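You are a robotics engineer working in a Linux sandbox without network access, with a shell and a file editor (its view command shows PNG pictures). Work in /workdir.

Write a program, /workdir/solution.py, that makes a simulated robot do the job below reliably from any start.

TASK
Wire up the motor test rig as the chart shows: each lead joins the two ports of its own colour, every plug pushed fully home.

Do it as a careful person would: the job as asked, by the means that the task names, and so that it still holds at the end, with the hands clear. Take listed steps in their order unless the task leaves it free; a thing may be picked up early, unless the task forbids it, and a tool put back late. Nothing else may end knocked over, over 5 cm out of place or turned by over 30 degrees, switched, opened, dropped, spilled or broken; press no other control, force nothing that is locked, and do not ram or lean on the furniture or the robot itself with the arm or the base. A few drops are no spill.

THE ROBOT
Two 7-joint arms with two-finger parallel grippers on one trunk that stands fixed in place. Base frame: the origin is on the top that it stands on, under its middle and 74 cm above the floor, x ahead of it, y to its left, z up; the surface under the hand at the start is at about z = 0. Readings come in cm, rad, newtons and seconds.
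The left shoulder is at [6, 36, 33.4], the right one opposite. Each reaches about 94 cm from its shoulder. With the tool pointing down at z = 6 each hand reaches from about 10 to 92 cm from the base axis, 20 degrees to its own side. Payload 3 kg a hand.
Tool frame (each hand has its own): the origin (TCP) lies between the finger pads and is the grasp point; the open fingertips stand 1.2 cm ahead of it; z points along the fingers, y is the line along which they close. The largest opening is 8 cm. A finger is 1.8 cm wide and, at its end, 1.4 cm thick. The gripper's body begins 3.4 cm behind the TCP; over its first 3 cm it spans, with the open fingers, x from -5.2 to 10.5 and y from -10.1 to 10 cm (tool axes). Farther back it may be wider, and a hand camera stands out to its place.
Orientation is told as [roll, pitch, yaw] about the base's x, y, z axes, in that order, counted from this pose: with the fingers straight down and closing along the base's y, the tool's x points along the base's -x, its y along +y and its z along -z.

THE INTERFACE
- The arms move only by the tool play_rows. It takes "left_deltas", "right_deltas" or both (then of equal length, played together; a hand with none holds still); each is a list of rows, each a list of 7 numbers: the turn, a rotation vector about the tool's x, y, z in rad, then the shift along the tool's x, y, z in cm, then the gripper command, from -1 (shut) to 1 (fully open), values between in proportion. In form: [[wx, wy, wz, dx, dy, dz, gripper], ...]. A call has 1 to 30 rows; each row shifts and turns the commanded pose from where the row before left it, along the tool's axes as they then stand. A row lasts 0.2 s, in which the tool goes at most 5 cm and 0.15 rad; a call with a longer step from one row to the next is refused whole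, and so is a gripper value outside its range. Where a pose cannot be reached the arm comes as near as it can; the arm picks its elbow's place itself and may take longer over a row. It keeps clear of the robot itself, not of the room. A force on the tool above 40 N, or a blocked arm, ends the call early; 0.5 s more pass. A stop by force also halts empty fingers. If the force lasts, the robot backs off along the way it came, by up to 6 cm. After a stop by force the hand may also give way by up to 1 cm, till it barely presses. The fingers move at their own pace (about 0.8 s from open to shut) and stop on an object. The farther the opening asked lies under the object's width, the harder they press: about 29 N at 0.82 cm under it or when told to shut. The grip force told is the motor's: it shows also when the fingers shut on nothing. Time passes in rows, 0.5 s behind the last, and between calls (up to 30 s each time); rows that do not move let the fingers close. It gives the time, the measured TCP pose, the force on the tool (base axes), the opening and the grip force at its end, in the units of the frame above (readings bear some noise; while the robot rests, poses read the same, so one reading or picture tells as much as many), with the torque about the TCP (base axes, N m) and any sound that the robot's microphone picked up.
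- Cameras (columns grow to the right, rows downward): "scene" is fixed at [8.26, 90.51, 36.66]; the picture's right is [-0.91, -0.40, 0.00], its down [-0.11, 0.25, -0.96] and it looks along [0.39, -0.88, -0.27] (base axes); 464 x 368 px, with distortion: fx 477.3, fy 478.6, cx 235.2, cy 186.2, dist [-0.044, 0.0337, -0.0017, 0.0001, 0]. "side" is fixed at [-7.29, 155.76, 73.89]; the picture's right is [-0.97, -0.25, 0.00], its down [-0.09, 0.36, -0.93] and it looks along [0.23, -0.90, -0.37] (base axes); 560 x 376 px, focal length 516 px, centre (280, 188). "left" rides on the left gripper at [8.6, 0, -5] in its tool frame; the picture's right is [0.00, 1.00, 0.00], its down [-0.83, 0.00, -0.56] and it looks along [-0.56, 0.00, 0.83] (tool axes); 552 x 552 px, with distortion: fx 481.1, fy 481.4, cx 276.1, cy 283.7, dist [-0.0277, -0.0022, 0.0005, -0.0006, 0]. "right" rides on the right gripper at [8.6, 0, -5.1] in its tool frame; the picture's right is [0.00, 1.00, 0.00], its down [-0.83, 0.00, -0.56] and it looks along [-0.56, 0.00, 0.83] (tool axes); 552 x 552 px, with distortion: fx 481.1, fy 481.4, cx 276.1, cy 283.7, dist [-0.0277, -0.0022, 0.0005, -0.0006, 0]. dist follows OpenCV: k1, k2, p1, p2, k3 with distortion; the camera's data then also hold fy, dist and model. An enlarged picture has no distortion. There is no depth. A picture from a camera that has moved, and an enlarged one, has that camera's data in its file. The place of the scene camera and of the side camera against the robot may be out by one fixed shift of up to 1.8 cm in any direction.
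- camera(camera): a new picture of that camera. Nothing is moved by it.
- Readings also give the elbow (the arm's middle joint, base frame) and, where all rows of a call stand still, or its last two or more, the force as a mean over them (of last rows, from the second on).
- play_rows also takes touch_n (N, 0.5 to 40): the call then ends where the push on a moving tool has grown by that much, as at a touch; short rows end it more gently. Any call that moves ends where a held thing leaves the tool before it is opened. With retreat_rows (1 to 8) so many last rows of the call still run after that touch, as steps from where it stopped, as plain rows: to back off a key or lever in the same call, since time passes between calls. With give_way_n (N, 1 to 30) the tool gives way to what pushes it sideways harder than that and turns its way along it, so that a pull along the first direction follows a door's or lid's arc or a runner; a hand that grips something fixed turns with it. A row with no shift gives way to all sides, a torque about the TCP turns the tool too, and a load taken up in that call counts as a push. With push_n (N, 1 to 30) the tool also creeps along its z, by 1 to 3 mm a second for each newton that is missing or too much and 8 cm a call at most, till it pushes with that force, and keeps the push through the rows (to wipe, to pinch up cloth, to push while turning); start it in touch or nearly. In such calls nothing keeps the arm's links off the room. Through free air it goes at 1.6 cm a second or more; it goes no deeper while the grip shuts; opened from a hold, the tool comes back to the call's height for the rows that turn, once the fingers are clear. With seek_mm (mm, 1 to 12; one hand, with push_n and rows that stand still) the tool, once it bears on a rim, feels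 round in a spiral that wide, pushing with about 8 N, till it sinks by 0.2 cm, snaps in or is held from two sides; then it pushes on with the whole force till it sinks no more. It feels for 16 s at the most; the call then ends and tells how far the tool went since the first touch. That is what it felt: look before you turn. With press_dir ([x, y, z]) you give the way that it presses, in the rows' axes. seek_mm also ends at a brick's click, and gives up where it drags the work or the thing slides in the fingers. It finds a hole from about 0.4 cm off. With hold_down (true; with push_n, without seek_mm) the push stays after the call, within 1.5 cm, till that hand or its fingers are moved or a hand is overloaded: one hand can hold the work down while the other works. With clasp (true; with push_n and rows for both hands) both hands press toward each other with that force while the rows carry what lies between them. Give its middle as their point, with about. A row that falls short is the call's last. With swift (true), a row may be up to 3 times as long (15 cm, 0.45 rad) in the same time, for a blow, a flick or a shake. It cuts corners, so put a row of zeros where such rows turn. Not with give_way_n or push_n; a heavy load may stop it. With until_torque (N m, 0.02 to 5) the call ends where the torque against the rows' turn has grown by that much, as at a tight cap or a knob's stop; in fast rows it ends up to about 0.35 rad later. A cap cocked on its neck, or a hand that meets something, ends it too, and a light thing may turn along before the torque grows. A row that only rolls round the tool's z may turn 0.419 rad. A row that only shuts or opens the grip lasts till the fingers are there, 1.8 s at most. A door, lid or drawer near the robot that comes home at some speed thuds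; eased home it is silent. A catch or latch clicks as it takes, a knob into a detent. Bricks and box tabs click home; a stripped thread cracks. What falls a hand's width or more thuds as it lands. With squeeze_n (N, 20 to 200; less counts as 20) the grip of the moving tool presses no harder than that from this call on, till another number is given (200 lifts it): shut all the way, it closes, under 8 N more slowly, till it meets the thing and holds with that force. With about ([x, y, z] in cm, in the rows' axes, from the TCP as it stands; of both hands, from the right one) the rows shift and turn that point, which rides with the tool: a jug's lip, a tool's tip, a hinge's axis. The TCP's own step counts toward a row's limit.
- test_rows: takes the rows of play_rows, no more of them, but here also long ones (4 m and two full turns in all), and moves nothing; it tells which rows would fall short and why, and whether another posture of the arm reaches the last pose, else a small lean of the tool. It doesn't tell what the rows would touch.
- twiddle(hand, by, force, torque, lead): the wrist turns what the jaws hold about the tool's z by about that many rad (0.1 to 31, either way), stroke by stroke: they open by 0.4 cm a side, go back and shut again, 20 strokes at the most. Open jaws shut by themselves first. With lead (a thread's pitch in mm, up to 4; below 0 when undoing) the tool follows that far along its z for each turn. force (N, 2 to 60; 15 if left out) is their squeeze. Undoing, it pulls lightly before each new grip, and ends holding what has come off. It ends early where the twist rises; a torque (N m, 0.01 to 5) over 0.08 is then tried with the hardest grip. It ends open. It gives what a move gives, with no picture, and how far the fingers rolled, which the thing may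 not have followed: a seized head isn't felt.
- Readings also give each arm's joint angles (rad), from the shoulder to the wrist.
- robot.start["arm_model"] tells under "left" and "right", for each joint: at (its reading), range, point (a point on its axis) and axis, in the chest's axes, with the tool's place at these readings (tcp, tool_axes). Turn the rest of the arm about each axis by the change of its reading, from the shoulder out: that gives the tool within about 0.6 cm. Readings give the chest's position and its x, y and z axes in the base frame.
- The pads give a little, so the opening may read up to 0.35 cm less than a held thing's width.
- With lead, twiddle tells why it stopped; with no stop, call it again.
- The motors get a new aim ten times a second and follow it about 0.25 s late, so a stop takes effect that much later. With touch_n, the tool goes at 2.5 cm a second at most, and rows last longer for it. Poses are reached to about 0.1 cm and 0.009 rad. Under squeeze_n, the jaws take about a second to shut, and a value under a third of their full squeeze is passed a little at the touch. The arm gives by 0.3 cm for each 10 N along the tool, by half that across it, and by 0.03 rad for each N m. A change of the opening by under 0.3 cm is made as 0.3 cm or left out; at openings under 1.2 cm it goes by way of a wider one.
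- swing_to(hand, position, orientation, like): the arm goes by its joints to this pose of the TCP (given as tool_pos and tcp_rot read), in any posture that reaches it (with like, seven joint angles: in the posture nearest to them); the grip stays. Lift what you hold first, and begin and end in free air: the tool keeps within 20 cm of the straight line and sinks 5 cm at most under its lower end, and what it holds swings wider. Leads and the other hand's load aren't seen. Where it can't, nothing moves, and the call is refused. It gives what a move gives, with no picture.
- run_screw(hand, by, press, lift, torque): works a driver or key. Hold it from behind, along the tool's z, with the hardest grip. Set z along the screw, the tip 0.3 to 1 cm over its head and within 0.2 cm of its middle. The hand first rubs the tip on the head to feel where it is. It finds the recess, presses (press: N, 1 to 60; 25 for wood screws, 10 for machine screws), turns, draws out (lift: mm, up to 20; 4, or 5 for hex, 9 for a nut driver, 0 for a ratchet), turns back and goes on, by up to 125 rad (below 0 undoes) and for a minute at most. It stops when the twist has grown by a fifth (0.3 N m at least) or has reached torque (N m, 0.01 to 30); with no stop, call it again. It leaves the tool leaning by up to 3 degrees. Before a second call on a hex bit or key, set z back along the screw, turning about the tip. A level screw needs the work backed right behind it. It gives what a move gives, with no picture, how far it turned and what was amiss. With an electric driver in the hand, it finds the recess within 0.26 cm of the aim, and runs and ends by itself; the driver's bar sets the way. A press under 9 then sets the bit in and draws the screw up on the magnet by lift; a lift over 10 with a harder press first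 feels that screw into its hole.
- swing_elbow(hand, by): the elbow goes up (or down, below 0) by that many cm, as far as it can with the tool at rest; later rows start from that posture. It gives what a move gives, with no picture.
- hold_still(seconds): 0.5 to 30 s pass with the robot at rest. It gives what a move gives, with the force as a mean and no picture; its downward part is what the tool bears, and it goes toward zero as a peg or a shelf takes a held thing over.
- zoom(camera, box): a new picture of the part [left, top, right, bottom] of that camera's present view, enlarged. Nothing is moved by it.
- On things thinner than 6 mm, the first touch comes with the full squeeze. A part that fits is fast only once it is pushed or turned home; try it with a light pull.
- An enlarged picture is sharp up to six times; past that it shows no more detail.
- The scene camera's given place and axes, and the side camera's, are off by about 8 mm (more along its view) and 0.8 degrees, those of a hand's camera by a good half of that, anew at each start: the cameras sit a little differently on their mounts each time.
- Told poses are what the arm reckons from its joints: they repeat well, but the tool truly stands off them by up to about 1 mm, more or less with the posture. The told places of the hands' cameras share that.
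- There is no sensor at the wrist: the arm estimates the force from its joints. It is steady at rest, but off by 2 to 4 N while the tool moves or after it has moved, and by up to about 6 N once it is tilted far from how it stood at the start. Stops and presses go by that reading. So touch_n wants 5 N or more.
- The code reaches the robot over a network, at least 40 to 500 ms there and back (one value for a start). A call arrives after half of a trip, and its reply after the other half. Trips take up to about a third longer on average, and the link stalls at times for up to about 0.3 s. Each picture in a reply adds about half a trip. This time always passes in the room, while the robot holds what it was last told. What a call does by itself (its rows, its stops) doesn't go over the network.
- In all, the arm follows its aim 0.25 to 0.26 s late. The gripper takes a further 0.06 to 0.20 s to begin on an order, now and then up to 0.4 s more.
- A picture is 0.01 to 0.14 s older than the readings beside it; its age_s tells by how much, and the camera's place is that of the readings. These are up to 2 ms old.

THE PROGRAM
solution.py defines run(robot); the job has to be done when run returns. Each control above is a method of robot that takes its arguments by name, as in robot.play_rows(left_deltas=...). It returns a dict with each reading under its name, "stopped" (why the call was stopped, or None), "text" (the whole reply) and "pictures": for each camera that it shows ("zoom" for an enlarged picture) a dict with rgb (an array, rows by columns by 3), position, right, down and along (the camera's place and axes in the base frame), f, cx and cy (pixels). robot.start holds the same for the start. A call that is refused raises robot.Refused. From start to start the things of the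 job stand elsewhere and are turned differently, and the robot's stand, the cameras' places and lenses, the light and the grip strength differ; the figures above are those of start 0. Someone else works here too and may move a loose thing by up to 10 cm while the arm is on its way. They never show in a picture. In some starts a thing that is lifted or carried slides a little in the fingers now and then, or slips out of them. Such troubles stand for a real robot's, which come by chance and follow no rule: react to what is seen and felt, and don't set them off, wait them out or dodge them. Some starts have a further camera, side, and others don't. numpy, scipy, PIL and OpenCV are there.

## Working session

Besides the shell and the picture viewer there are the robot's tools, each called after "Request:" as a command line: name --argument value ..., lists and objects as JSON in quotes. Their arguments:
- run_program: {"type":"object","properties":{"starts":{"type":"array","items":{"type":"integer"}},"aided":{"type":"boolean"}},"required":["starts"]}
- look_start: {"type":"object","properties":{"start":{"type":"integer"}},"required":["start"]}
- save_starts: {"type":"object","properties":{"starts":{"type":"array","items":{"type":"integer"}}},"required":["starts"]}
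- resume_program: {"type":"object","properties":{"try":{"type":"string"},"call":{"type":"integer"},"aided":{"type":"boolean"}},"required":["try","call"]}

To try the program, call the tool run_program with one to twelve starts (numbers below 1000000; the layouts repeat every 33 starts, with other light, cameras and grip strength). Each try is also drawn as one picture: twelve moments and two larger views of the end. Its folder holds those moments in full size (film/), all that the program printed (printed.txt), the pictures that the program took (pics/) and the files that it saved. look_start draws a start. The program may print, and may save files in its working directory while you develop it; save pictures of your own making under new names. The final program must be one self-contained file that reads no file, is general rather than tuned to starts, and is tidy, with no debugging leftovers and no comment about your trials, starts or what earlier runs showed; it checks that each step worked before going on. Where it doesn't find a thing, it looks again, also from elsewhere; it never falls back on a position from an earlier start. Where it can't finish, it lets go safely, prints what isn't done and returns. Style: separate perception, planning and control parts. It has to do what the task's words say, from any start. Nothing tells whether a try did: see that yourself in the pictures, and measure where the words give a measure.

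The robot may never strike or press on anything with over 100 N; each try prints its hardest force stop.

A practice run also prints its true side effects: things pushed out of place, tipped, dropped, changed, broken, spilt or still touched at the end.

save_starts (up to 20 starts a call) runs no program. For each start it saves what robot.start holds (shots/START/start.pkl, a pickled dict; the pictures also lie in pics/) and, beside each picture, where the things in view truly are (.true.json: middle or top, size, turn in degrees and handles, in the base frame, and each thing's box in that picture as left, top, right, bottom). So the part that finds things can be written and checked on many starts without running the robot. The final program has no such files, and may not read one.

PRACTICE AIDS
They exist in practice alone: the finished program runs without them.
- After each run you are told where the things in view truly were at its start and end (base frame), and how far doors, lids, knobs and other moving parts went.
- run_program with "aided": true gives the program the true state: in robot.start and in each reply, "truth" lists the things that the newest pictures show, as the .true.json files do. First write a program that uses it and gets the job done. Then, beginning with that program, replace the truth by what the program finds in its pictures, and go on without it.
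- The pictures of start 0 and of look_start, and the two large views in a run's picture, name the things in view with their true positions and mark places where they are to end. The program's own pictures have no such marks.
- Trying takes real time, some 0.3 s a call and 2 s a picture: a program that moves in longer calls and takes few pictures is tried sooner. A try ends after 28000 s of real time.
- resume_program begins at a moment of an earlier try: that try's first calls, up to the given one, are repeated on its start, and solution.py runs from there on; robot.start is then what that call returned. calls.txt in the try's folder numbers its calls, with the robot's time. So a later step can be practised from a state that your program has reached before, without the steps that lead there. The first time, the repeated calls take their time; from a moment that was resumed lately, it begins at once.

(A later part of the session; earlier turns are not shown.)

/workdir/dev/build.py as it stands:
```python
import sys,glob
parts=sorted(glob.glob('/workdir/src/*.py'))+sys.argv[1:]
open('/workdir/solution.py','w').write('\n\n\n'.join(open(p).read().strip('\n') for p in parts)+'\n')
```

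```bash
cd /workdir; cat src/i_job.py
```

```text
# =============================================================================
# The job: its steps, their checks, and what to do where one fails
# =============================================================================

# The leans about the tool's axes, in degrees, through which a binding blade is rocked.
ROCKING = ((0, 4, 0), (0, -4, 0), (3, 0, 3), (-3, 0, -3), (0, 9, 0), (0, -9, 0), (-3, 0, 5), (3, 0, -5), (0, 0, 0))

# How far a plug may be off its hold (as in PlugShape.nudge) once it has been taken, carried, or pushed.
TAKEN, CARRIED, PUSHED = (0.15, 0.1, 0.2, 0.01, 0.08), (0.02, 0.1, 0.1, 0.01, 0.04), (0.08, 0.1, 0.35, 0.01, 0.15)

BEVEL = 0.29            # how deep the bevel round a slot goes
OVER_CABLES = 6.0       # with the tool so high over a port, its pads do not get under the leads nearby

# The hands and the yaws, in degrees, with which the ports are looked at.
CHECKING_SIDES = (("left", -40), ("left", -100), ("left", 10), ("right", 50), ("right", 100), ("right", 145))


class Job:
    ROUNDS, ATTEMPTS = 7, 6

    def __init__(self, robot):
        self.hands, self.room, self.floor = Hands(robot), Room(), Floor()
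        self.planner = Planner(robot.start, self.room, self.floor)
        self.arms = self.planner.arms
        self.eyes = Eyes(self.hands, self.arms)
        self.rigs = {}          # the rig's pose as each arm reckons it
        self.ports = {}         # colour: its two ports, the outer one first
        self.spots = {}         # colour: where its lead was last seen or left
        self.loads = {}         # hand: what it holds
        self.high = set()       # the ports whose plugs stood high at the last check
        self.pushes = np.zeros(PORT_COUNT, int)     # how often each port's plug was seated again

    def wire_up(self):
        for subject, step in (("rig", self.study_rig), ("bench", self.survey)):
            if not any(self.attempt(subject, step) for _ in range(3)):
                return
        for _ in range(self.ROUNDS):
            self.wire_leads()
            if self.attempt("ports", self.check_ports, 0.25) and not self.undone():
                break

    def undone(self):
        """The colours of the leads that have not been seen with both plugs fully home."""
        return [colour for colour in COLOURS
                if not self.ports or not self.wired(colour) or self.high & set(self.ports[colour])]

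    def wired(self, colour):
        return all(port in self.room.seated for port in self.ports[colour])

    def wire_leads(self):
        """Bring one plug after another home, always of the first lead that lacks one and has attempts left."""
        attempts = dict.fromkeys(COLOURS, self.ATTEMPTS)
        while due := [colour for colour in COLOURS if attempts[colour] and not self.wired(colour)]:
            attempts[due[0]] -= 1
            if not self.attempt(f"{due[0]} lead", self.connect, self.errand(due[0])) or self.hands.pops:
                self.attempt("ports", self.check_ports)

    def attempt(self, subject, step, *arguments):
        """Tells whether the step worked; if not, the hands are empty and back again."""
        try:
            step(*arguments)
            return True
        except Trouble as trouble:
            print(f"{subject}: {trouble}")
            self.recover()
            return False

    def errand(self, colour):
        first, second = sorted(self.ports[colour], key=lambda port: port in self.room.seated)
        return self.planner.errand(PlugShape(colour), first, second if second in self.room.seated else None)

    def connect(self, errand):
        try:
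            giver = self.pick_up(errand)
        except NoGrasp as trouble:
            self.rearrange(errand, trouble.plug)
            raise
        self.hand_over(giver, errand)
        self.plug_in(other(giver), errand)

    def rearrange(self, errand, plug):
        """Lay a lead whose plugs cannot be taken down anew; if need be, unplug its other end for that."""
        shape, picks = errand.shape, []
        if errand.anchor is None:
            picks, plug = self.planner.pinches(self.planner.on_lead(shape, plug)), None
        elif plug is not None:
            picks = self.planner.pinches(self.planner.at_plug(shape, plug))
        if shape.colour in self.spots:
            self.planner.note_mishap(self.spots[shape.colour])
        if picks:
            self.pinch_up(errand, picks[0], plug)
            self.set_down(picks[0].hand)
            self.rest(picks[0].hand)
        elif errand.anchor is not None:
            back = self.planner.errand(shape, errand.anchor_port, None)
            self.plug_in(self.unplug(back), back)

    def recover(self):
        """Put down what is still held, and bring both hands back."""
        for hand in sorted(HANDS, key=lambda hand: hand in self.loads):
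            for step in (self.set_down, self.let_go, self.rest):
                try:
                    step(hand)
                except Trouble as trouble:
                    print(trouble)

    # --- moving ------------------------------------------------------------------------------------

    def go(self, hand, joints, load=None):
        """Swing to the posture, planning anew where the arm leaves its way; tells whether it got there."""
        arm = self.arms[hand]
        if np.abs(self.hands.joints(hand) - joints).max() < 0.02:
            return True
        for _ in range(3):
            way = self.planner.route(hand, self.hands.state(), joints, load)
            if way is None:
                break
            if all(self.hands.swing(hand, arm, posture) for posture in way):
                return True
            if self.hands.is_at(hand, arm.poses(joints[None])[0]):
                return True
        return False

    def go_to_any(self, hand, poses, dislike=0.0):
        joints, _, cost = self.planner.approaches(hand, np.array(poses), self.hands.width(hand),
                                                  near=self.hands.joints(hand))
        cost = cost + dislike
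        cost[~self.planner.clear_of_partner(hand, joints, 8, self.hands.joints(other(hand)))] = np.inf
        return any(self.go(hand, joints[i]) for i in np.argsort(cost)[:3] if np.isfinite(cost[i]))

    def rest(self, hand):
        """Bring the arm back; where it finds no way, it first draws the hand back."""
        for _ in range(4):
            if self.go(hand, self.planner.rests[hand]):
                return
            self.hands.touch(hand, self.planner.retreat(hand, self.hands.state()), 12, 0.5)
        raise Trouble(f"the {hand} arm found no way back")

    def look_at(self, hand, point, distance):
        ways = np.array(list(itertools.product((0, -40, 40, -80, 80), (0, -14, 12)))) * DEG
        poses = [viewing_pose(point, distance, yaw, STRAIGHT_DOWN + lean) for yaw, lean in ways]
        return self.go_to_any(hand, poses, np.abs(ways) @ (0.3, 4))

    # --- getting to know the bench -----------------------------------------------------------------

    def study_rig(self):
        for hand in HANDS:
            pose = self.hands.pose(hand)
            self.hands.slide(hand, shifted(pose, max(36 - pose[2, 3], 0.1) * UP), 4)
        self.rest("right")
        for place in ((35, 3, 0), (25, 12, 0), (40, 18, 0), (35, -12, 0), (20, -5, 0)):
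            if self.look_at("left", np.array(place), 44):
                self.room.rig = find_rig(self.eyes.view("left"))
                if self.room.rig is not None:
                    break
        else:
            raise Trouble("the rig was not found")
        for hand in HANDS:
            self.study_camera(hand)
            self.rest(hand)
        if not self.ports:
            raise Trouble("the ports' colours were not made out")

    def study_camera(self, hand):
        """See the ports from several sides, to learn the camera's mount and colours and the rig's pose."""
        middle, side, views = apply(self.room.rig, (-3.5, 3, 2.6)), self.arms[hand].side, []
        for distance, yaw, pitch in ((38, 0, 34), (27, 0, 5), (27, 50, 5), (27, 95, 0), (27, 95, 28), (27, 140, 30)):
            poses = [viewing_pose(middle, distance + more, -side * yaw * DEG, pitch * DEG) for more in (0, 6)]
            if self.go_to_any(hand, poses, (0, 1)):
                views.append(self.eyes.view(hand))
        self.eyes.mounts[hand], self.rigs[hand] = calibrate(views, self.room.rig)
        self.room.rig = self.rigs[hand]
        self.eyes.palettes[hand] = Palette(views[0], self.room.rig)
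        self.ports = self.ports or pair_ports(views, self.eyes.palettes[hand], self.room.rig)
        self.room.pairs = list(self.ports.values())

    def survey(self):
        """Look the whole bench over for the chart and the loose leads."""
        views = []
        for hand in HANDS:
            for x, y in ((15, 19), (40, 22)):
                if self.look_at(hand, np.array([x, self.arms[hand].side * y, 0]), 46):
                    views.append(self.eyes.view(hand))
                    self.floor.take_in(views[-1], self.room)
            self.rest(hand)
        if self.room.chart is None:
            self.room.chart = find_chart(self.floor)
        for colour in COLOURS:
            shape = PlugShape(colour)
            if not any(port in self.room.seated for port in self.ports[colour]):
                found = distinct([plug for view in views for plug in find_plugs(view, shape, self.room)], shape)
                places = [shape.centre(plug) for _, plug in found[:1]] + [p for p, _ in self.floor.strands(colour)]
                self.spots.update({colour: place for place in places[:1]})

    def watch_ports(self, weight):
        """Look at the ports from one side after another, till it is plain what each of them holds."""
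        watches = [PortWatch(port, PlugShape(colour)) for colour, ports in self.ports.items() for port in ports]
        for hand, yaw in CHECKING_SIDES:
            doubtful = [watch for watch in watches if not watch.is_plain(weight)]
            if doubtful:
                self.rest(other(hand))
                self.hands.fingers(hand, 8)
                middle = np.mean([self.room.port(watch.port) for watch in doubtful], 0)
                poses = [viewing_pose(middle, far, yaw * DEG, pitch * DEG) for far in (30, 36) for pitch in (-7, 2)]
                for watch in doubtful if self.go_to_any(hand, poses, np.arange(4)) else ():
                    watch.take_in(self.eyes.port_view(hand, self.room.port(watch.port)), self.rigs[hand])
        for hand in HANDS:
            self.rest(hand)
        return [watch for watch in watches if watch.views]

    def check_ports(self, weight=0.06):
        """Note which ports hold a plug, and see to the plugs that are not fully home."""
        self.hands.pops, self.high = 0, set()
        watches = self.watch_ports(weight)
        for watch in watches:
            if not watch.is_empty():
                self.room.seated.setdefault(watch.port, np.zeros(3))
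            elif watch.port in self.room.seated:
                print(f"{watch.shape.colour} lead: a plug is out of its port again")
                self.spots[watch.shape.colour] = self.room.port(watch.port) + 4 * self.room.seated.pop(watch.port)
        for watch in watches:
            if not watch.is_empty() and not watch.is_plain(weight) and (rise := watch.rise()) > watch.HOME:
                print(f"{watch.shape.colour} lead: a plug stands {rise:.2f} cm high")
                self.high.add(watch.port)
                self.attempt(f"{watch.shape.colour} lead", self.seat_again, watch.shape, watch.port, rise)

    # --- taking a lead up --------------------------------------------------------------------------

    def look_for(self, errand):
        """Look for the lead's loose plugs from one place after another. Each time that there seem to be
        some, gives the hand that sees them and each (score, pose)."""
        shape = errand.shape
        for attempt in range(3):
            if attempt == 2 and errand.anchor is None or shape.colour not in self.spots:
                self.survey()
            spot = self.spots.get(shape.colour, self.room.port(errand.port))
            if errand.anchor is not None and attempt:
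                spot = errand.anchor + (3 - 2 * attempt) * 5 * np.cross(UP, unit(spot - errand.anchor))
            hand = "left" if spot[1] > 0 else "right"
            self.rest(other(hand))
            self.hands.fingers(hand, 8)
            if self.look_at(hand, spot * (1, 1, 0), 34 + 5 * attempt):
                view = self.eyes.view(hand)
                self.floor.take_in(view, self.room)
                found = [(score, plug) for score, plug in find_plugs(view, shape, self.room)
                         if errand.anchor is None or length(plug[:3, 3] - errand.anchor) < CABLE_LENGTH + 3]
                if found:
                    yield hand, found[:2]

    def look_from_side(self, hand, shape, plug):
        """A close view of a lying plug from its side, in a list that is empty if there is no way to one."""
        middle, yaw = shape.centre(plug), np.arctan2(plug[1, 2], plug[0, 2])
        ways = np.array(list(itertools.product((-90, 90), (0, -25, 25, -50, 50), (0, 10), (26, 33))))
        poses = np.array([viewing_pose(middle, far, yaw + (side + off) * DEG, pitch * DEG)
                          for side, off, pitch, far in ways])
        rays = middle + np.arange(2, 14, 2)[:, None, None] * unit((poses @ CAMERA)[:, :3, 3] - middle)
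        hidden = 5 * (self.room.distance(rays).min(0) < 0.5) + (self.room.loop_distance(rays).min(0) < 0)
        found = self.go_to_any(hand, poses, np.abs(ways) @ (0, 0.03, 0.08, 0.08) + hidden)
        return [self.eyes.close_view(hand, middle + UP, 10)] if found else []

    def loose_plugs(self, errand):
        """The lead's loose plugs that a closer look confirms, the handiest first, each with its views."""
        shape, confirmed = errand.shape, False
        for hand, found in self.look_for(errand):
            found = ranked((min((pick.cost for pick in self.planner.picks(shape, plug)), default=50) - 5 * score,
                            plug, self.eyes.close_view(hand, shape.centre(plug), 10)) for score, plug in found)
            for _, plug, above in found:
                views = [above] + self.look_from_side(hand, shape, plug)
                plug, fit = locate_resting_plug(views, shape, plug, self.room)
                if fit > 0.58:
                    confirmed = True
                    yield plug, views
            if confirmed:
                return

    def choose_pick(self, errand):
        """The best grasp, with its plug, the roll of that plug's blade, and the side to which the cable bends."""
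        shape = errand.shape
        stuck = None
        for plug, views in self.loose_plugs(errand):
            stuck, self.spots[shape.colour] = plug, shape.centre(plug)
            roll = turn("z", resting_roll(views, shape, plug) if shape.keyed else 0)
            curl = self.floor.curl(shape, plug) * (errand.anchor is None)
< truncated lines 284-406 >
...  self.grasp(taker, pose, TAKE_OPENING, (0.8, 1.35))
        hold = grip @ turn("z", -meeting.roll if shape.keyed else 0)
        self.loads = {taker: Load(shape, hold, load.anchor, meeting.curl, meeting.outlet)}
        away = backed(self.hands.pose(giver), HOVER)
        for opening in PICK_OPENING + np.array((1, 2.5)):
            self.hands.fingers(giver, opening)
            if not self.hands.touch(giver, away, 10, 0.5):
                break
        self.rest(giver)
        self.measure_hold(taker)

    def measure_hold(self, hand, spread=TAKEN, least_fit=0.25):
        """See how the plug sits in the fingers; tells how far the camera has it beside their middle."""
        load, shape = self.loads[hand], self.loads[hand].shape
        view = self.eyes.grip_view(hand, hand, shape.points(load.hold, 1.8)[0], 5)
        hold, fit = track_plug(view, 0.03, PlugShape(shape.colour, load.hold), load.hold, spread)
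        if shape.keyed:
            blade, blade_fit = track_blade([view], shape, hold)
            hold, fit = (blade, blade_fit) if blade_fit > 0.6 else (hold, fit)
        hold = hold if fit > 0.4 else load.hold
        if fit < least_fit or hold[2, 2] < np.cos(20 * DEG):
            raise Trouble("the plug sits badly in the fingers")
        load.hold = centred(hold)
        return hold[1, 3]

    # --- plugging in and putting down --------------------------------------------------------------

    def plug_in(self, hand, errand):
        shape, load, self.room.rig = errand.shape, self.loads[hand], self.rigs[hand]
        ways = self.planner.insertions(hand, errand, load.hold, (0, np.pi) if shape.keyed else ROLLS,
                                       self.hands.joints(hand), load.curl)
        way = self.lay_down(hand, errand, ways) if load.anchor is None else self.go_over_port(hand, ways)
        self.push_home(hand, errand, way.roll)
        self.leave_plug(hand, errand)

    def push_home(self, hand, errand, roll, sweep=False):
        if errand.shape.keyed:
            self.push_blade_home(hand, errand, roll)
        else:
            self.push_pin_home(hand, errand, roll, sweep)

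    def leave_plug(self, hand, errand):
        """Press a plug that has snapped in right down, and let go of it."""
        load, watch = self.loads.pop(hand), PortWatch(errand.port, errand.shape)
        port = self.room.port(errand.port)
        self.room.seated.pop(errand.port, None)
        cramped = self.planner.finger_clearance(self.hands.pose(hand), 1.1) < 0.3
        self.room.seated[errand.port] = BEARINGS[bearing_of(self.hands.pose(hand)[:3, :3] @ load.curl)]
        if cramped:     # the fingertips may have come down on the rig
            self.hands.relax(hand)
            self.regrip(hand, shifted(self.hands.pose(hand), 0.35 * UP))
        self.hands.ease_in(hand, 20)
        self.hands.relax(hand)
        self.loosen(hand)
        watch.take_in(self.eyes.port_view(hand, port), self.room.rig)
        self.hands.shift(hand, max(port[2] + OVER_CABLES - self.hands.pose(hand)[2, 3], 0.1) * UP)
        self.withdraw(hand, load.outlet)
        self.rest(hand)
        if watch.is_amiss():
            raise Trouble("the plug does not look home")

    def seat_again(self, shape, port, rise):
        """Push on a plug that stands high. If that was in vain, a cable may lie under it: then it is put in anew."""
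        self.pushes[port] += 1
        if self.pushes[port] > 5:
            raise Trouble("it does not go further in")
        partner, = set(self.ports[shape.colour]) - {port}
        errand = self.planner.errand(shape, port, partner if partner in self.room.seated else None)
        hand = self.grasp_standing(errand, rise)
        if self.pushes[port] % 2:
            self.hands.ease_in(hand, 24)
        else:
            self.draw_out(hand, port)
            axes = inverse(seated_pose(self.room.rig, port, shape)) @ self.hands.pose(hand) @ self.loads[hand].hold
            self.push_home(hand, errand, np.arctan2(axes[1, 0], axes[0, 0]), sweep=True)
        self.leave_plug(hand, errand)

    def go_over_port(self, hand, ways):
        """Go to the first of the insertions to which there is a way, and give it."""
        for way in ways[:4]:
            if self.go(hand, way.hover, self.loads[hand]):
                return way
        raise Trouble("there is no way to the port")

    def lay_down(self, hand, errand, ways):
        """Go to the port so that the lead's other plug comes to lie beside the rig; gives the insertion."""
        load = self.loads[hand]
        for first, poses, way in itertools.islice(self.planner.lay_downs(hand, errand, ways, load.curl), 4):
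            if self.go(hand, first, load):
                out = unit((poses[0] - way.pose)[:3, 3] * (1, 1, 0))
                self.hands.trace(hand, poses[1:], 1.2)
                self.planner.note_laying(errand.port, out)
                self.spots[load.shape.colour] = self.room.port(errand.port) + 12 * out
                return way
        raise Trouble("there is no way to lay the lead down")

    def push_pin_home(self, hand, errand, roll, sweep):
        """Line the pin up with its hole, feel for that, and push till the plug snaps in."""
        load, shape, port = self.loads[hand], errand.shape, self.room.port(errand.port)
        seat = seated_pose(self.room.rig, errand.port, shape) @ turn("z", roll)
        favoured = unit((self.spots[shape.colour] - port if load.anchor is None else port - load.anchor) * (1, 1, 0))
        entries = self.planner.entries(errand, load, seat @ inverse(load.hold), favoured)
        for tried, shifts in enumerate(itertools.islice(entries, sweep, 4 + sweep)):
            self.hands.slide(hand, shifted(seat @ inverse(load.hold), (shape.pin + 2.5) * UP), 1.0)
            aside = self.measure_hold(hand, PUSHED, 0.66) if tried else self.measure_hold(hand, CARRIED)
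            tool = shifted(seat, self.disc_offset(hand, port)) @ inverse(shifted(load.hold, (0, aside, 0)))
            self.hands.trace(hand, [shifted(tool, by) for by in shifts], 0.6)
            snapped = self.hands.press(hand, 10, seek_mm=4)
            *astray, height = (self.hands.pose(hand) - tool)[:3, 3]
            if -0.2 < height < shape.pin - 0.25 and length(np.array(astray)) < 0.45:
                if snapped or self.twist_home(hand) or self.grip_anew(hand, seat) and self.twist_home(hand):
                    return
            self.hands.relax(hand)
        self.hands.shift(hand, 3 * UP)
        raise Trouble("the plug did not snap in")

    def disc_offset(self, hand, place):
        """By how much the hand's camera has a port off its place; nothing, where it is not clearly seen."""
        offset = locate_discs(self.eyes.close_view(hand, place, 5), place[None], 0.2)[0] - place
        return offset if length(offset) < 0.3 else np.zeros(3)

    def twist_home(self, hand):
        """Push on a pin that has entered its hole, twisting it to and fro if it binds; tells whether it snapped in."""
        if self.hands.ease_in(hand, 24):
            return True
        tip = self.loads[hand].hold[:3, 3]
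        spins = self.planner.twisting(hand, self.hands.joints(hand), self.hands.pose(hand), tip)
        return any(not self.hands.reading["stopped"] and self.hands.rock(hand, 25, spins, tip) for _ in range(2))

    def grip_anew(self, hand, seat):
        """Take a plug that has slid in the fingers straight again; tells whether it stood in its hole for that."""
        load = self.loads[hand]
        self.hands.relax(hand)
        if not self.hands.is_caught(hand):
            return False
        load.hold = make_pose(load.hold[2, 3] * UP)
        home = seat @ inverse(load.hold)
        rise = max((self.hands.pose(hand) - home)[2, 3], 0.3, 0.45 - self.planner.finger_clearance(home, 1.1))
        self.regrip(hand, shifted(home, rise * UP))
        return True

    def regrip(self, hand, pose):
        self.hands.fingers(hand, RELEASE_OPENING)
        self.hands.slide(hand, pose, 0.3)
        self.hands.fingers(hand, 0)

    def push_blade_home(self, hand, errand, roll):
        """Line the blade up with its slot, tap about for that, and push till the plug snaps in."""
        for _ in range(4):
            mouth = self.line_up_blade(hand, errand, roll)
            if self.tap_for_slot(hand, mouth) and self.rock_home(hand):
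                return
            self.hands.relax(hand)
            self.hands.shift(hand, 3.5 * UP)
            self.measure_hold(hand, PUSHED)
        raise Trouble("the plug did not snap in")

    def line_up_blade(self, hand, errand, roll):
        """Measure the blade in the fingers against several backgrounds, and the port from close by.
        Gives the plug's pose with its tip in the slot's mouth."""
        load, shape, views = self.loads[hand], errand.shape, []
        mouth = shifted(seated_pose(self.room.rig, errand.port, shape), shape.pin * UP)
        for height in (7.5, 5, 2.5):
            self.hands.slide(hand, shifted(mouth @ turn("z", roll) @ inverse(load.hold), height * UP))
            views.append(self.eyes.grip_view(hand, hand, load.hold[:3, 3], 4))
        hold, fit = track_blade(views, shape, load.hold)
        load.hold = hold if fit > 0.58 else load.hold
        self.hands.shift(hand, 1.5 * UP)
        ways = [way for half in (0, np.pi)
                for way in self.planner.insertions(hand, errand, load.hold, [roll + half], self.hands.joints(hand))]
        mouth = mouth @ turn("z", self.go_over_port(hand, ways).roll)
        self.hands.slide(hand, shifted(mouth @ inverse(load.hold), 2.5 * UP))
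        return shifted(mouth, self.disc_offset(hand, mouth[:3, 3]))

    def tap(self, hand, plug):
        """Set the held plug down lightly at this pose; gives where it came to rest."""
        load, now = self.loads[hand], self.hands.pose(hand)
        goal = plug @ inverse(load.hold)
        self.hands.trace(hand, [shifted(now, ((goal - now)[2, 3] + 0.5) * UP), shifted(goal, 0.5 * UP),
                                shifted(goal, 0.3 * UP)], 0.7)
        self.hands.touch(hand, shifted(goal, -0.9 * UP), 7, 0.08)
        return self.hands.pose(hand) @ load.hold

    def tap_for_slot(self, hand, mouth):
        """Tap till the blade sinks into the slot; tells whether it did.

        The picture leaves the tip's place open along the line of sight, which a tap beside the slot settles."""
        load, search = self.loads[hand], SlotSearch(mouth)
        tip = self.tap(hand, shifted(mouth @ make_pose((0, 0.6, 0)), 0.3 * UP))[:3, 3]
        sight = tip - (self.hands.pose(hand) @ CAMERA)[:3, 3]
        load.hold = shifted(load.hold, (mouth[2, 3] - tip[2]) * sight / sight[2] @ self.hands.pose(hand)[:3, :3])
        for _ in range(9):
            plug = self.tap(hand, search.best())
            depth = (mouth - plug)[2, 3]
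            if depth > BEVEL or depth > 0.09 and self.twist_into_slot(hand, mouth):
                return True
            search.rule_out(plug)
        return False

    def twist_into_slot(self, hand, mouth):
        """Twist a blade that bears on the slot's bevel, each way as long as it sinks; tells whether it got past."""
        hold, steps = self.loads[hand].hold, 0
        self.hands.press(hand, 8)
        for way in (1, -1, 1):
            deepest = depth = (mouth - self.hands.pose(hand) @ hold)[2, 3]
            while way * steps < 4 and depth > deepest - 0.025:
                if self.hands.heard("snap") or depth > BEVEL + 0.07:
                    return True
                self.hands.rock(hand, 8, [way * 1.3 * DEG * hold[:3, 2]] * 3, hold[:3, 3])
                depth, steps = (mouth - self.hands.pose(hand) @ hold)[2, 3], steps + way
                deepest = max(deepest, depth)
        return depth > BEVEL - 0.05

    def rock_home(self, hand):
        """Push on a blade that has entered its slot, rocking it where it binds; tells whether it snapped in."""
        tip, leaning = self.loads[hand].hold[:3, 3], np.zeros(3)
        snapped = self.hands.heard("snap") or self.hands.ease_in(hand, 24)
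        for lean in np.array(ROCKING) * DEG:
            if snapped:
                break
            snapped, leaning = self.hands.rock(hand, 24, [(lean - leaning) / 5] * 5, tip), lean
        return snapped or self.hands.press(hand, 30, seek_mm=1)

    def set_down(self, hand):
        """Lay what the hand holds on a bare part of the table, and let go of it there."""
        load = self.loads.pop(hand, None)
        if load is None:
            return
        self.spots[load.shape.colour] = self.hands.pose(hand)[:3, 3]
        if self.hands.width(hand) > 0.12:
            self.take_up(hand, load)
            del self.loads[hand]
            for first, poses in itertools.islice(self.planner.set_downs(hand, self.hands.joints(hand), load), 4):
                if self.go(hand, first, load):
                    self.spots[load.shape.colour] = (0.3 * poses[0] + 0.7 * poses[-1])[:3, 3]
                    self.hands.trace(hand, poses[1:-1], 1.2)
                    self.hands.touch(hand, poses[-1], 8, 0.4)
                    break
            else:
                pose = self.hands.pose(hand)
                self.hands.touch(hand, shifted(pose, -self.planner.headroom(pose, load) * UP), 8, 1.0)
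            self.let_go(hand, load.outlet)

    def let_go(self, hand, outlet=0):
        """Open the fingers a little, and draw them off the plug and its cable."""
        if self.hands.opening[hand] > 5 or np.abs(self.hands.joints(hand) - self.planner.rests[hand]).max() < 0.1:
            return
        self.loosen(hand)
        self.withdraw(hand, outlet)

    def loosen(self, hand):
        self.hands.fingers(hand, max(self.hands.opening[hand], RELEASE_OPENING))
        self.hands.back(hand, 2.2)

    def withdraw(self, hand, outlet):
        """Rise from between the cables; where one hangs on a finger, go back and try another way."""
        start, taken = self.hands.pose(hand), None
        for opening, step, rise in self.planner.withdrawals(hand, self.hands.joints(hand), start, outlet):
            if taken is not None:
                self.hands.trace(hand, [taken[0], start], 1.1, exact=False)
            self.hands.fingers(hand, opening)
            taken = rise
            if not (self.hands.play(hand, np.vstack([step, rise[:2]]), touch_n=12)
                    or self.hands.play(hand, rise[2:], touch_n=5)):
                break
        else:
            self.hands.play(hand, straight(self.hands.pose(hand), taken[-1], 0.3))
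        self.hands.fingers(hand, 6)


def centred(hold):
    """The hold once the fingers have pressed the plug into their middle plane."""
    along = hold[:3, 2]
    return shifted(tilted(hold, np.cross(along, unit(along * (1, 0, 1)))), (0, -hold[1, 3], 0))


def run(robot):
    job = Job(robot)
    job.wire_up()
    print(f"Leads not done: {', '.join(job.undone())}." if job.undone() else "All leads are wired.")
```

```bash
cd /workdir; sed -n 280,410p src/i_job.py
```

```text
        for plug, views in self.loose_plugs(errand):
            stuck, self.spots[shape.colour] = plug, shape.centre(plug)
            roll = turn("z", resting_roll(views, shape, plug) if shape.keyed else 0)
            curl = self.floor.curl(shape, plug) * (errand.anchor is None)
            for pick in self.planner.useful_picks(errand, plug @ roll, curl):
                return pick, plug, roll, curl
        raise NoGrasp("no loose plug was found" if stuck is None else "no plug can be taken where it lies", stuck)

    def pick_up(self, errand):
        """Take a plug by its front end, across the fingers; tells with which hand."""
        shape = errand.shape
        pick, plug, roll, curl = self.choose_pick(errand)
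        with self.planner.venture(pick.pose[:3, 3]):
            self.hover(pick)
            near = self.eyes.close_view(pick.hand, shape.points(plug, 2.0)[0], 7)
            plug, (fit,) = fit_plug([near], [1e-3], shape, plug, (0.03, 0.3, 0.2, 0.1, 0.02))
            if fit < 0.4:
                raise Trouble("the plug is not where it was seen")
            for play in (0.06, -0.1):
                pose = self.planner.front_grasp(shape, plug, *pick.way, play)
                if pose is not None:
                    break
            else:
                raise Trouble("there is no room for the fingers")
            self.grasp(pick.hand, pose, PICK_OPENING, (0.8, 1.35))
        hold = centred(inverse(self.hands.pose(pick.hand)) @ plug @ roll)
        self.take_up(pick.hand, Load(shape, hold, errand.anchor, curl @ pose[:3, :3]))
        return pick.hand

    def pinch_up(self, errand, pick, plug):
        """Take a lead by any part of it, or close to the plug if that is given."""
        with self.planner.venture(pick.pose[:3, 3]):
            self.hover(pick)
            self.grasp(pick.hand, pick.pose, PINCH_OPENING, (0.15, 1.6))
        hold = make_pose((0, 0, 0.9)) @ turn("y", 90 * DEG) if plug is None else centred(inverse(pick.pose) @ plug)
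        self.take_up(pick.hand, Load(errand.shape, hold, errand.anchor))

    def unplug(self, errand):
        """Draw a plug out of the errand's port; tells with which hand."""
        hand = self.grasp_standing(errand)
        self.draw_out(hand, errand.port)
        toward = 0.8 * (self.spots[errand.shape.colour] - self.room.port(errand.port)) * (1, 1, 0)
        self.take_up(hand, self.loads[hand], toward)
        return hand

    def grasp_standing(self, errand, rise=0.0):
        """Take hold of the plug in the errand's port, so that its cable runs out between the fingers;
        tells with which hand."""
        for _, hand, grip, way in self.planner.standing_grasps(errand.shape, errand.port)[:4]:
            self.rest(other(hand))
            self.hands.fingers(hand, RELEASE_OPENING + 1)
            if self.go(hand, way.hover):
                break
        else:
            raise Trouble("there is no way to the plug in its port")
        self.room.rig = self.rigs[hand]
        plug = shifted(seated_pose(self.room.rig, errand.port, errand.shape), rise * UP)
        pose = plug @ turn("z", way.roll) @ inverse(grip)
        self.planner.note_grip(errand.port, pose[:3, 1])
        self.grasp(hand, pose, RELEASE_OPENING, (0.8, 1.35), 2.3)
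        curl = self.room.seated[errand.port] @ pose[:3, :3]
        hold = inverse(pose) @ plug if errand.shape.keyed else grip
        self.loads[hand] = Load(errand.shape, hold, errand.anchor, curl, np.sign(curl[0]))
        return hand

    def draw_out(self, hand, port):
        del self.room.seated[port]
        self.hands.shift(hand, 2.5 * UP, 0.25)
        self.hands.pops = 0

    def hover(self, pick):
        self.rest(other(pick.hand))
        self.hands.fingers(pick.hand, PICK_OPENING + 1.5)
        if not self.go(pick.hand, pick.hover):
            raise Trouble("there is no way to the lead")

    def grasp(self, hand, pose, opening, widths, slow=1.4):
        """Come in along the fingers and shut them; what they hold has to be as wide as expected."""
        self.hands.opening[hand] = opening
        self.hands.slide(hand, backed(pose, slow), 1.2)
        self.hands.touch(hand, pose, 12, 0.25)
        if length((self.hands.pose(hand) - pose)[:3, 3]) > 0.4:
            raise Trouble("something is in the fingers' way")
        self.hands.fingers(hand, 0)
        if self.hands.reading["stopped"]:
            self.hands.back(hand, 0.08)
            self.hands.fingers(hand, 0)
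        if not widths[0] < self.hands.width(hand) < widths[1]:
            raise Trouble("the grasp missed")

    def take_up(self, hand, load, toward=np.zeros(3)):
        self.loads[hand] = load
        self.floor.forget(load.shape.colour)
        pose = self.hands.pose(hand)
        _, top, _ = self.planner.lift(hand, self.hands.joints(hand), pose, load, toward)
        rise = min(top[2, 3] - pose[2, 3], 3)
        self.hands.trace(hand, [shifted(pose, rise * UP), top], 1.5, exact=False)

    # --- passing a plug on -------------------------------------------------------------------------

    def meet(self, giver, errand, grip, insertions):
        """Bring the hands together; gives the meeting."""
        taker, load = other(giver), self.loads[giver]
        self.rest(taker)
        for meeting in self.planner.meetings(giver, self.hands.joints(giver), load, errand, grip, insertions)[:6]:
            if self.go(giver, meeting.giving, load):
                self.hands.fingers(taker, TAKE_OPENING)
                if self.go(taker, meeting.hover):
                    return meeting
        raise Trouble("the hands cannot meet")

    def hand_over(self, giver, errand):
        """Pass the plug to the other hand, which takes it from behind, pointing along the fingers."""
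        shape, taker, load = errand.shape, other(giver), self.loads[giver]
        grip, insertions = self.planner.takers_grip(taker, errand)
        for _ in range(2):
            meeting = self.meet(giver, errand, grip, insertions)
            view = self.eyes.grip_view(taker, giver, shape.centre(load.hold), 7)
            seen, fit = track_plug(view, 0.1, shape, load.hold, (0.2, 0.02, 0.15, 0.02, 0.15))
            seen, giving = seen if fit > 0.5 else load.hold, self.hands.pose(giver)
            pose = giving @ seen @ turn("z", meeting.roll) @ inverse(grip)
            if seen[:3, 2] @ load.hold[:3, 2] > np.cos(10 * DEG) or self.planner.can_take(giving, pose):
                break
            load.hold = centred(seen)
        else:
            raise Trouble("the plug swivels in the fingers")
        self.grasp(taker, pose, TAKE_OPENING, (0.8, 1.35))
        hold = grip @ turn("z", -meeting.roll if shape.keyed else 0)
        self.loads = {taker: Load(shape, hold, load.anchor, meeting.curl, meeting.outlet)}
        away = backed(self.hands.pose(giver), HOVER)
        for opening in PICK_OPENING + np.array((1, 2.5)):
```

```bash
cd /workdir; cat src/h1_hands.py src/h2_eyes.py; grep -n "def entries" -A45 src/g_plans.py
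```

```text
# =============================================================================
# Control: the hands and their cameras
# =============================================================================

class Hands:
    """The robot's calls, with its latest readings and the hands' commanded openings."""

    def __init__(self, robot):
        self.robot = robot
        self.reading = robot.start
        self.opening = {hand: 8.0 for hand in HANDS}
        self.pops = 0           # how often a plug was heard to come out

    def ask(self, tool, **arguments):
        try:
            return getattr(self.robot, tool)(**arguments)
        except self.robot.Refused as refusal:
            raise Refusal(f"{tool} was refused ({refusal})") from refusal

    def call(self, tool, **arguments):
        self.reading = self.ask(tool, **arguments)
        self.pops += self.heard("pop")

    def pose(self, hand):
        roll, pitch, yaw = self.reading[hand + "_tcp_rot"]
        return tool_pose(self.reading[hand + "_tool_pos"], yaw, pitch, roll)

    def joints(self, hand):
        return np.array(self.reading[hand + "_joint angles"])

    def width(self, hand):
        return self.reading[hand + "_grip_width"]

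    def force(self, hand):
        return np.array(self.reading[hand + "_ft_force"])

    def state(self):
        return {hand: (self.joints(hand), self.width(hand)) for hand in HANDS}

    def heard(self, sound):
        return any(line.startswith("heard") and sound in line for line in self.reading["text"].splitlines())

    def play(self, hand, poses, **options):
        """Lead the tool through the poses; tells why it was stopped, if it was."""
        steps = inverse(np.concatenate([self.pose(hand)[None], poses[:-1]])) @ poses
        rows = np.column_stack([Rotation.from_matrix(steps[:, :3, :3]).as_rotvec(), steps[:, :3, 3],
                                np.full(len(steps), self.opening[hand] / 4 - 1)])
        rows[:, :6] = rows[:, :6].round(6)
        for first in range(0, len(rows), 30):
            self.call("play_rows", **{hand + "_deltas": rows[first:first + 30].tolist()}, **options)
            if self.reading["stopped"]:
                break
        return self.reading["stopped"]

    def slide(self, hand, goal, step=2.5):
        self.trace(hand, [goal], step)

    def trace(self, hand, corners, step, exact=True):
        """Go straight from corner to corner; if exact, the last has to be reached."""
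        stopped = self.play(hand, chained([self.pose(hand), *corners], step))
        if exact and not stopped and not self.is_at(hand, corners[-1]):     # an arm that began bent ends beside it
            stopped = self.play(hand, straight(self.pose(hand), corners[-1], step))
        if stopped or exact and not self.is_at(hand, corners[-1]):
            raise Trouble(f"the {hand} hand did not get there ({stopped or 'out of reach'})")

    def is_at(self, hand, pose):
        return length((self.pose(hand) - pose)[:3, 3]) < 0.6 and angle_between(self.pose(hand), pose) < 0.06

    def shift(self, hand, by, step=1.0):
        """Move the tool by so much, as far as it goes."""
        self.play(hand, straight(self.pose(hand), shifted(self.pose(hand), by), step))

    def back(self, hand, distance):
        self.shift(hand, -distance * self.pose(hand)[:3, 2])

    def stand(self, hand, rows=1, **options):
        return self.play(hand, np.array([self.pose(hand)] * rows), **options)

    def fingers(self, hand, opening):
        if opening != self.opening[hand] or abs(opening - self.width(hand)) > 0.3:
            self.opening[hand] = opening
            self.stand(hand)

    def press(self, hand, force, rows=2, **options):
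        """Push straight down till the force is reached; tells whether a plug snapped in."""
        self.stand(hand, rows, push_n=force, press_dir=(-self.pose(hand)[2, :3]).tolist(), **options)
        return self.heard("snap")

    def ease_in(self, hand, force):
        """Press, and give way sideways so that the plug does not bind."""
        return self.press(hand, force, 8, give_way_n=2)

    def relax(self, hand):
        """Take most of a push off, so that the bent arm does not spring forward when the fingers open."""
        self.ease_in(hand, 5)

    def is_caught(self, hand):
        """Whether what the hand holds resists small moves to both sides."""
        across, forces = self.pose(hand)[:3, 1], []
        for by in (0.3, -0.6, 0.3):
            self.shift(hand, by * across, 0.15)
            forces.append(self.force(hand) @ across)
        return forces[1] - forces[0] > 9

    def touch(self, hand, goal, force, step):
        """Go slowly toward the goal till the hand meets something; tells whether it did."""
        return self.play(hand, straight(self.pose(hand), goal, step), touch_n=force)

    def rock(self, hand, force, spins, pivot):
        """Keep pushing while the tool makes small turns about a point in its frame; tells whether a plug snapped in."""
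        rows = [[*spin, 0, 0, 0, self.opening[hand] / 4 - 1] for spin in np.vstack([spins, np.zeros((3, 3))]).tolist()]
        self.call("play_rows", **{hand + "_deltas": rows}, push_n=force, about=pivot.tolist())
        return self.heard("snap")

    def swing(self, hand, arm, joints):
        """Go to the posture by the joints; where the robot declines that, lead the tool along the same way.
        Tells whether the arm came to about that posture."""
        poses = arm.poses(joint_line(self.joints(hand), joints))
        try:
            self.call("swing_to", hand=hand, position=poses[-1, :3, 3].tolist(), like=joints.tolist(),
                      orientation=Rotation.from_matrix(poses[-1, :3, :3] @ TOOL_DOWN).as_euler("xyz").tolist())
        except Refusal:
            self.play(hand, chained([self.pose(hand), *poses[1:]], 3))
        if self.reading["stopped"]:
            raise Trouble(f"the {hand} arm was stopped ({self.reading['stopped']})")
        return self.is_at(hand, poses[-1]) and np.abs(self.joints(hand) - joints).max() < 0.3

    def picture(self, hand):
        return self.ask("camera", camera=hand)["pictures"][hand]

    def enlarged(self, hand, box):
        return self.ask("zoom", camera=hand, box=[int(round(v)) for v in box])["pictures"]["zoom"]
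class Eyes:
    """The hands' cameras, with what is known of their mounts and colours."""

    def __init__(self, hands, arms):
        self.hands, self.arms = hands, arms
        self.lenses = {hand: View(hands.reading["pictures"][hand]) for hand in HANDS}
        self.fittings = {hand: inverse(hands.pose(hand)) @ self.lenses[hand].told for hand in HANDS}
        self.mounts = {hand: np.eye(4) for hand in HANDS}
        self.palettes = dict.fromkeys(HANDS)

    def robot_balls(self, hand):
        """The hand's fingers and the other arm, which its camera may see."""
        partner, width = other(hand), self.hands.width(hand)
        fingers = finger_balls(width) + (0, 0, 0, 0.3 * (width > 5))
        centres, radii = self.arms[partner].balls(self.hands.joints(partner)[None], self.hands.width(partner))
        return np.vstack([centres[0], apply(self.hands.pose(hand), fingers[:, :3])]), np.r_[radii, fingers[:, 3]]

    def view(self, hand):
        return View(self.hands.picture(hand), self.mounts[hand], self.robot_balls(hand), self.palettes[hand])

    def close_view(self, hand, point, size):
        """An enlarged picture of a region `size` wide around the point."""
        lens = self.lenses[hand]
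        lens.pose = self.hands.pose(hand) @ self.fittings[hand] @ self.mounts[hand]
        bounds = np.array(lens.image.shape[1::-1])
        half = np.clip(lens.scale(point) * size / 2, bounds[0] / 12, bounds.min() / 2)
        middle = np.clip(lens.project(point), half, bounds - half)
        picture = self.hands.enlarged(hand, np.r_[middle - half, middle + half])
        return View(picture, self.mounts[hand], self.robot_balls(hand), self.palettes[hand], size)

    def port_view(self, hand, place):
        return self.close_view(hand, place + 1.5 * UP, 6)

    def grip_view(self, hand, holder, point, size):
        """A close view of what the holder has in its fingers; the point and the view are in that tool's frame."""
        tool = self.hands.pose(holder)
        view = self.close_view(hand, apply(tool, point), size)
        view.pose = inverse(tool) @ view.pose
        return view
390:    def entries(self, errand, load, tool, favoured):
391-        """Ways to bring a plug over its port, each as shifts from the tool's pose at the seat.
392-
393-        They come straight down and, to push away a cable that may lie there, from the side by turns."""
394-        shape, mouth = errand.shape, self.room.port(errand.port) + 2 * UP
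395-        last = (shape.pin + 0.4) * UP
396-
397-        def free(shifts):
398-            poses = np.array([shifted(tool, by) for by in shifts])
399-            plug = self.room.distance(shape.points(poses @ load.hold, 0, shape.pin + 0.3, shape.shoulder - 0.5))
400-            return ((plug > (0.1, 0.7, 0.7)).all()
401-                    and (self.hand_clearance(self.room.distance, poses, 2 * shape.radius) > 0.2).all())
402-
403-        options = []
404-        for side in BEARINGS[::3]:
405-            for rise, past in itertools.product((0, 0.3, 0.8, 1.7), (1.2, 0.6, 0)):
406-                low = (shape.pin + 0.14 + rise) * UP
407-                if free(low + np.arange(-past, 3.1, 0.3)[:, None] * side):
408-                    cost = 1.5 * rise - past - side @ favoured - 0.4 * min(self.room.loop_distance(mouth + 3 * side), 2)
409-                    options.append((cost, side, [3 * side + HOVER * UP, 3 * side + low, low - past * side, low, last]))
410-                    break
411-        while True:
412-            yield [last]
413-            if options:
414-                (_, tried, shifts), *rest = ranked(options)
415-                options = [(cost + 3 * max(side @ tried, 0) ** 2, side, more) for cost, side, more in rest]
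416-                yield shifts
417-
418-    def twisting(self, hand, joints, tool, tip):
419-        """Small turns, in the tool's axes, that twist an upright plug to and fro as far as there is room."""
420-        pivot, reaches = make_pose(apply(tool, tip)), []
421-        for step in (TWIST_STEP, -TWIST_STEP):
422-            poses = np.array([pivot @ turn("z", count * step) @ inverse(pivot) @ tool for count in range(4)])
423-            room = self.hand_clearance(self.room.distance, poses, 1.1)
424-            poses = poses[np.cumprod(room > min(room[0] - 0.1, 0.1)) > 0]
425-            reaches.append(max(len(self.follows(hand, joints, poses[1:])), 1))
426-        return np.outer(np.repeat((1, -1, 1), (reaches[0], sum(reaches), reaches[1])), TWIST_STEP * tool[2, :3])
427-
428-    def standing_grasps(self, shape, port):
429-        """(cost, hand, grip, insertion) of the ways to take a plug in its port, the best first."""
430-        errand, options, cable = Errand(shape, port, *[None] * 4), [], self.room.seated.pop(port)
431-        for hand in HANDS:
432-            grip, insertions = self.takers_grip(hand, errand) or (None, ())
433-            options += [(way.cost + 4 * abs(way.pose[:3, 1] @ cable) + self.gripped[port, bearing_of(way.pose[:3, 1])],
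434-                         hand, grip, way) for way in insertions]
435-        self.room.seated[port] = cable
```

```bash
cd /workdir; ls -t dev/*.py | head -20; cat dev/zm.py; cat dev/b.sh; df -h . | tail -1
```

```text
dev/zm.py
dev/x_dev.py
dev/zk.py
dev/zj.py
dev/zg.py
dev/zs.py
dev/zu.py
dev/hi.py
dev/t_m.py
dev/ov.py
dev/zl.py
dev/t_w.py
dev/rr.py
dev/x_e15.py
dev/taps.py
dev/x_e14.py
dev/pp.py
dev/tw.py
dev/sg.py
dev/oo.py
# zm.py GLOB [ports] : joint re-measurement of the last check's views in unaided runs
__name__='x'; exec(open('/workdir/dev/zu.py').read())
for d in sorted(glob.glob('/workdir/runs/'+sys.argv[1])):
    Z=zooms(d); rig=rig_of(int(d.split('start')[-1])); out=[]
    num=lambda f:int(os.path.basename(f).split('_')[0]); end=max(num(z[1]) for z in Z)
    N=sorted(num(z[1]) for z in Z); first=N[-1]
    for n in N[::-1]:
        if first-n>12: break
        first=n
    for p in map(int,sys.argv[2].split(',')) if len(sys.argv)>2 else range(12):
        w=PortWatch(p,PlugShape(PORTS[p][0]))
        for _,f,far in [z for z in Z if z[0]==p and num(z[1])>=first and z[2]>20][-6:]:
            v=View(loadpic(f)); place=apply(rig,PORT_PLACES[p]); off=np.nan_to_num(locate_discs(v,place[None],.6,.45)[0]-place); w.take_in(v,shifted(rig,off))
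        out.append(f'{p}:{w.rise():.2f}/{len(w.views)}' if w.views else f'{p}:-')
    print(d[-3:],' '.join(out))
#!/bin/bash
cd /workdir; python3 dev/build.py dev/x_dev.py dev/x_res.py dev/${1:-x_t1}.py; python3 dev/smoke.py 2>&1 | tail -8; python3 -m pyflakes solution.py 2>/dev/null | grep undefined
/dev/vda        252G   24G   58G  29% /
```

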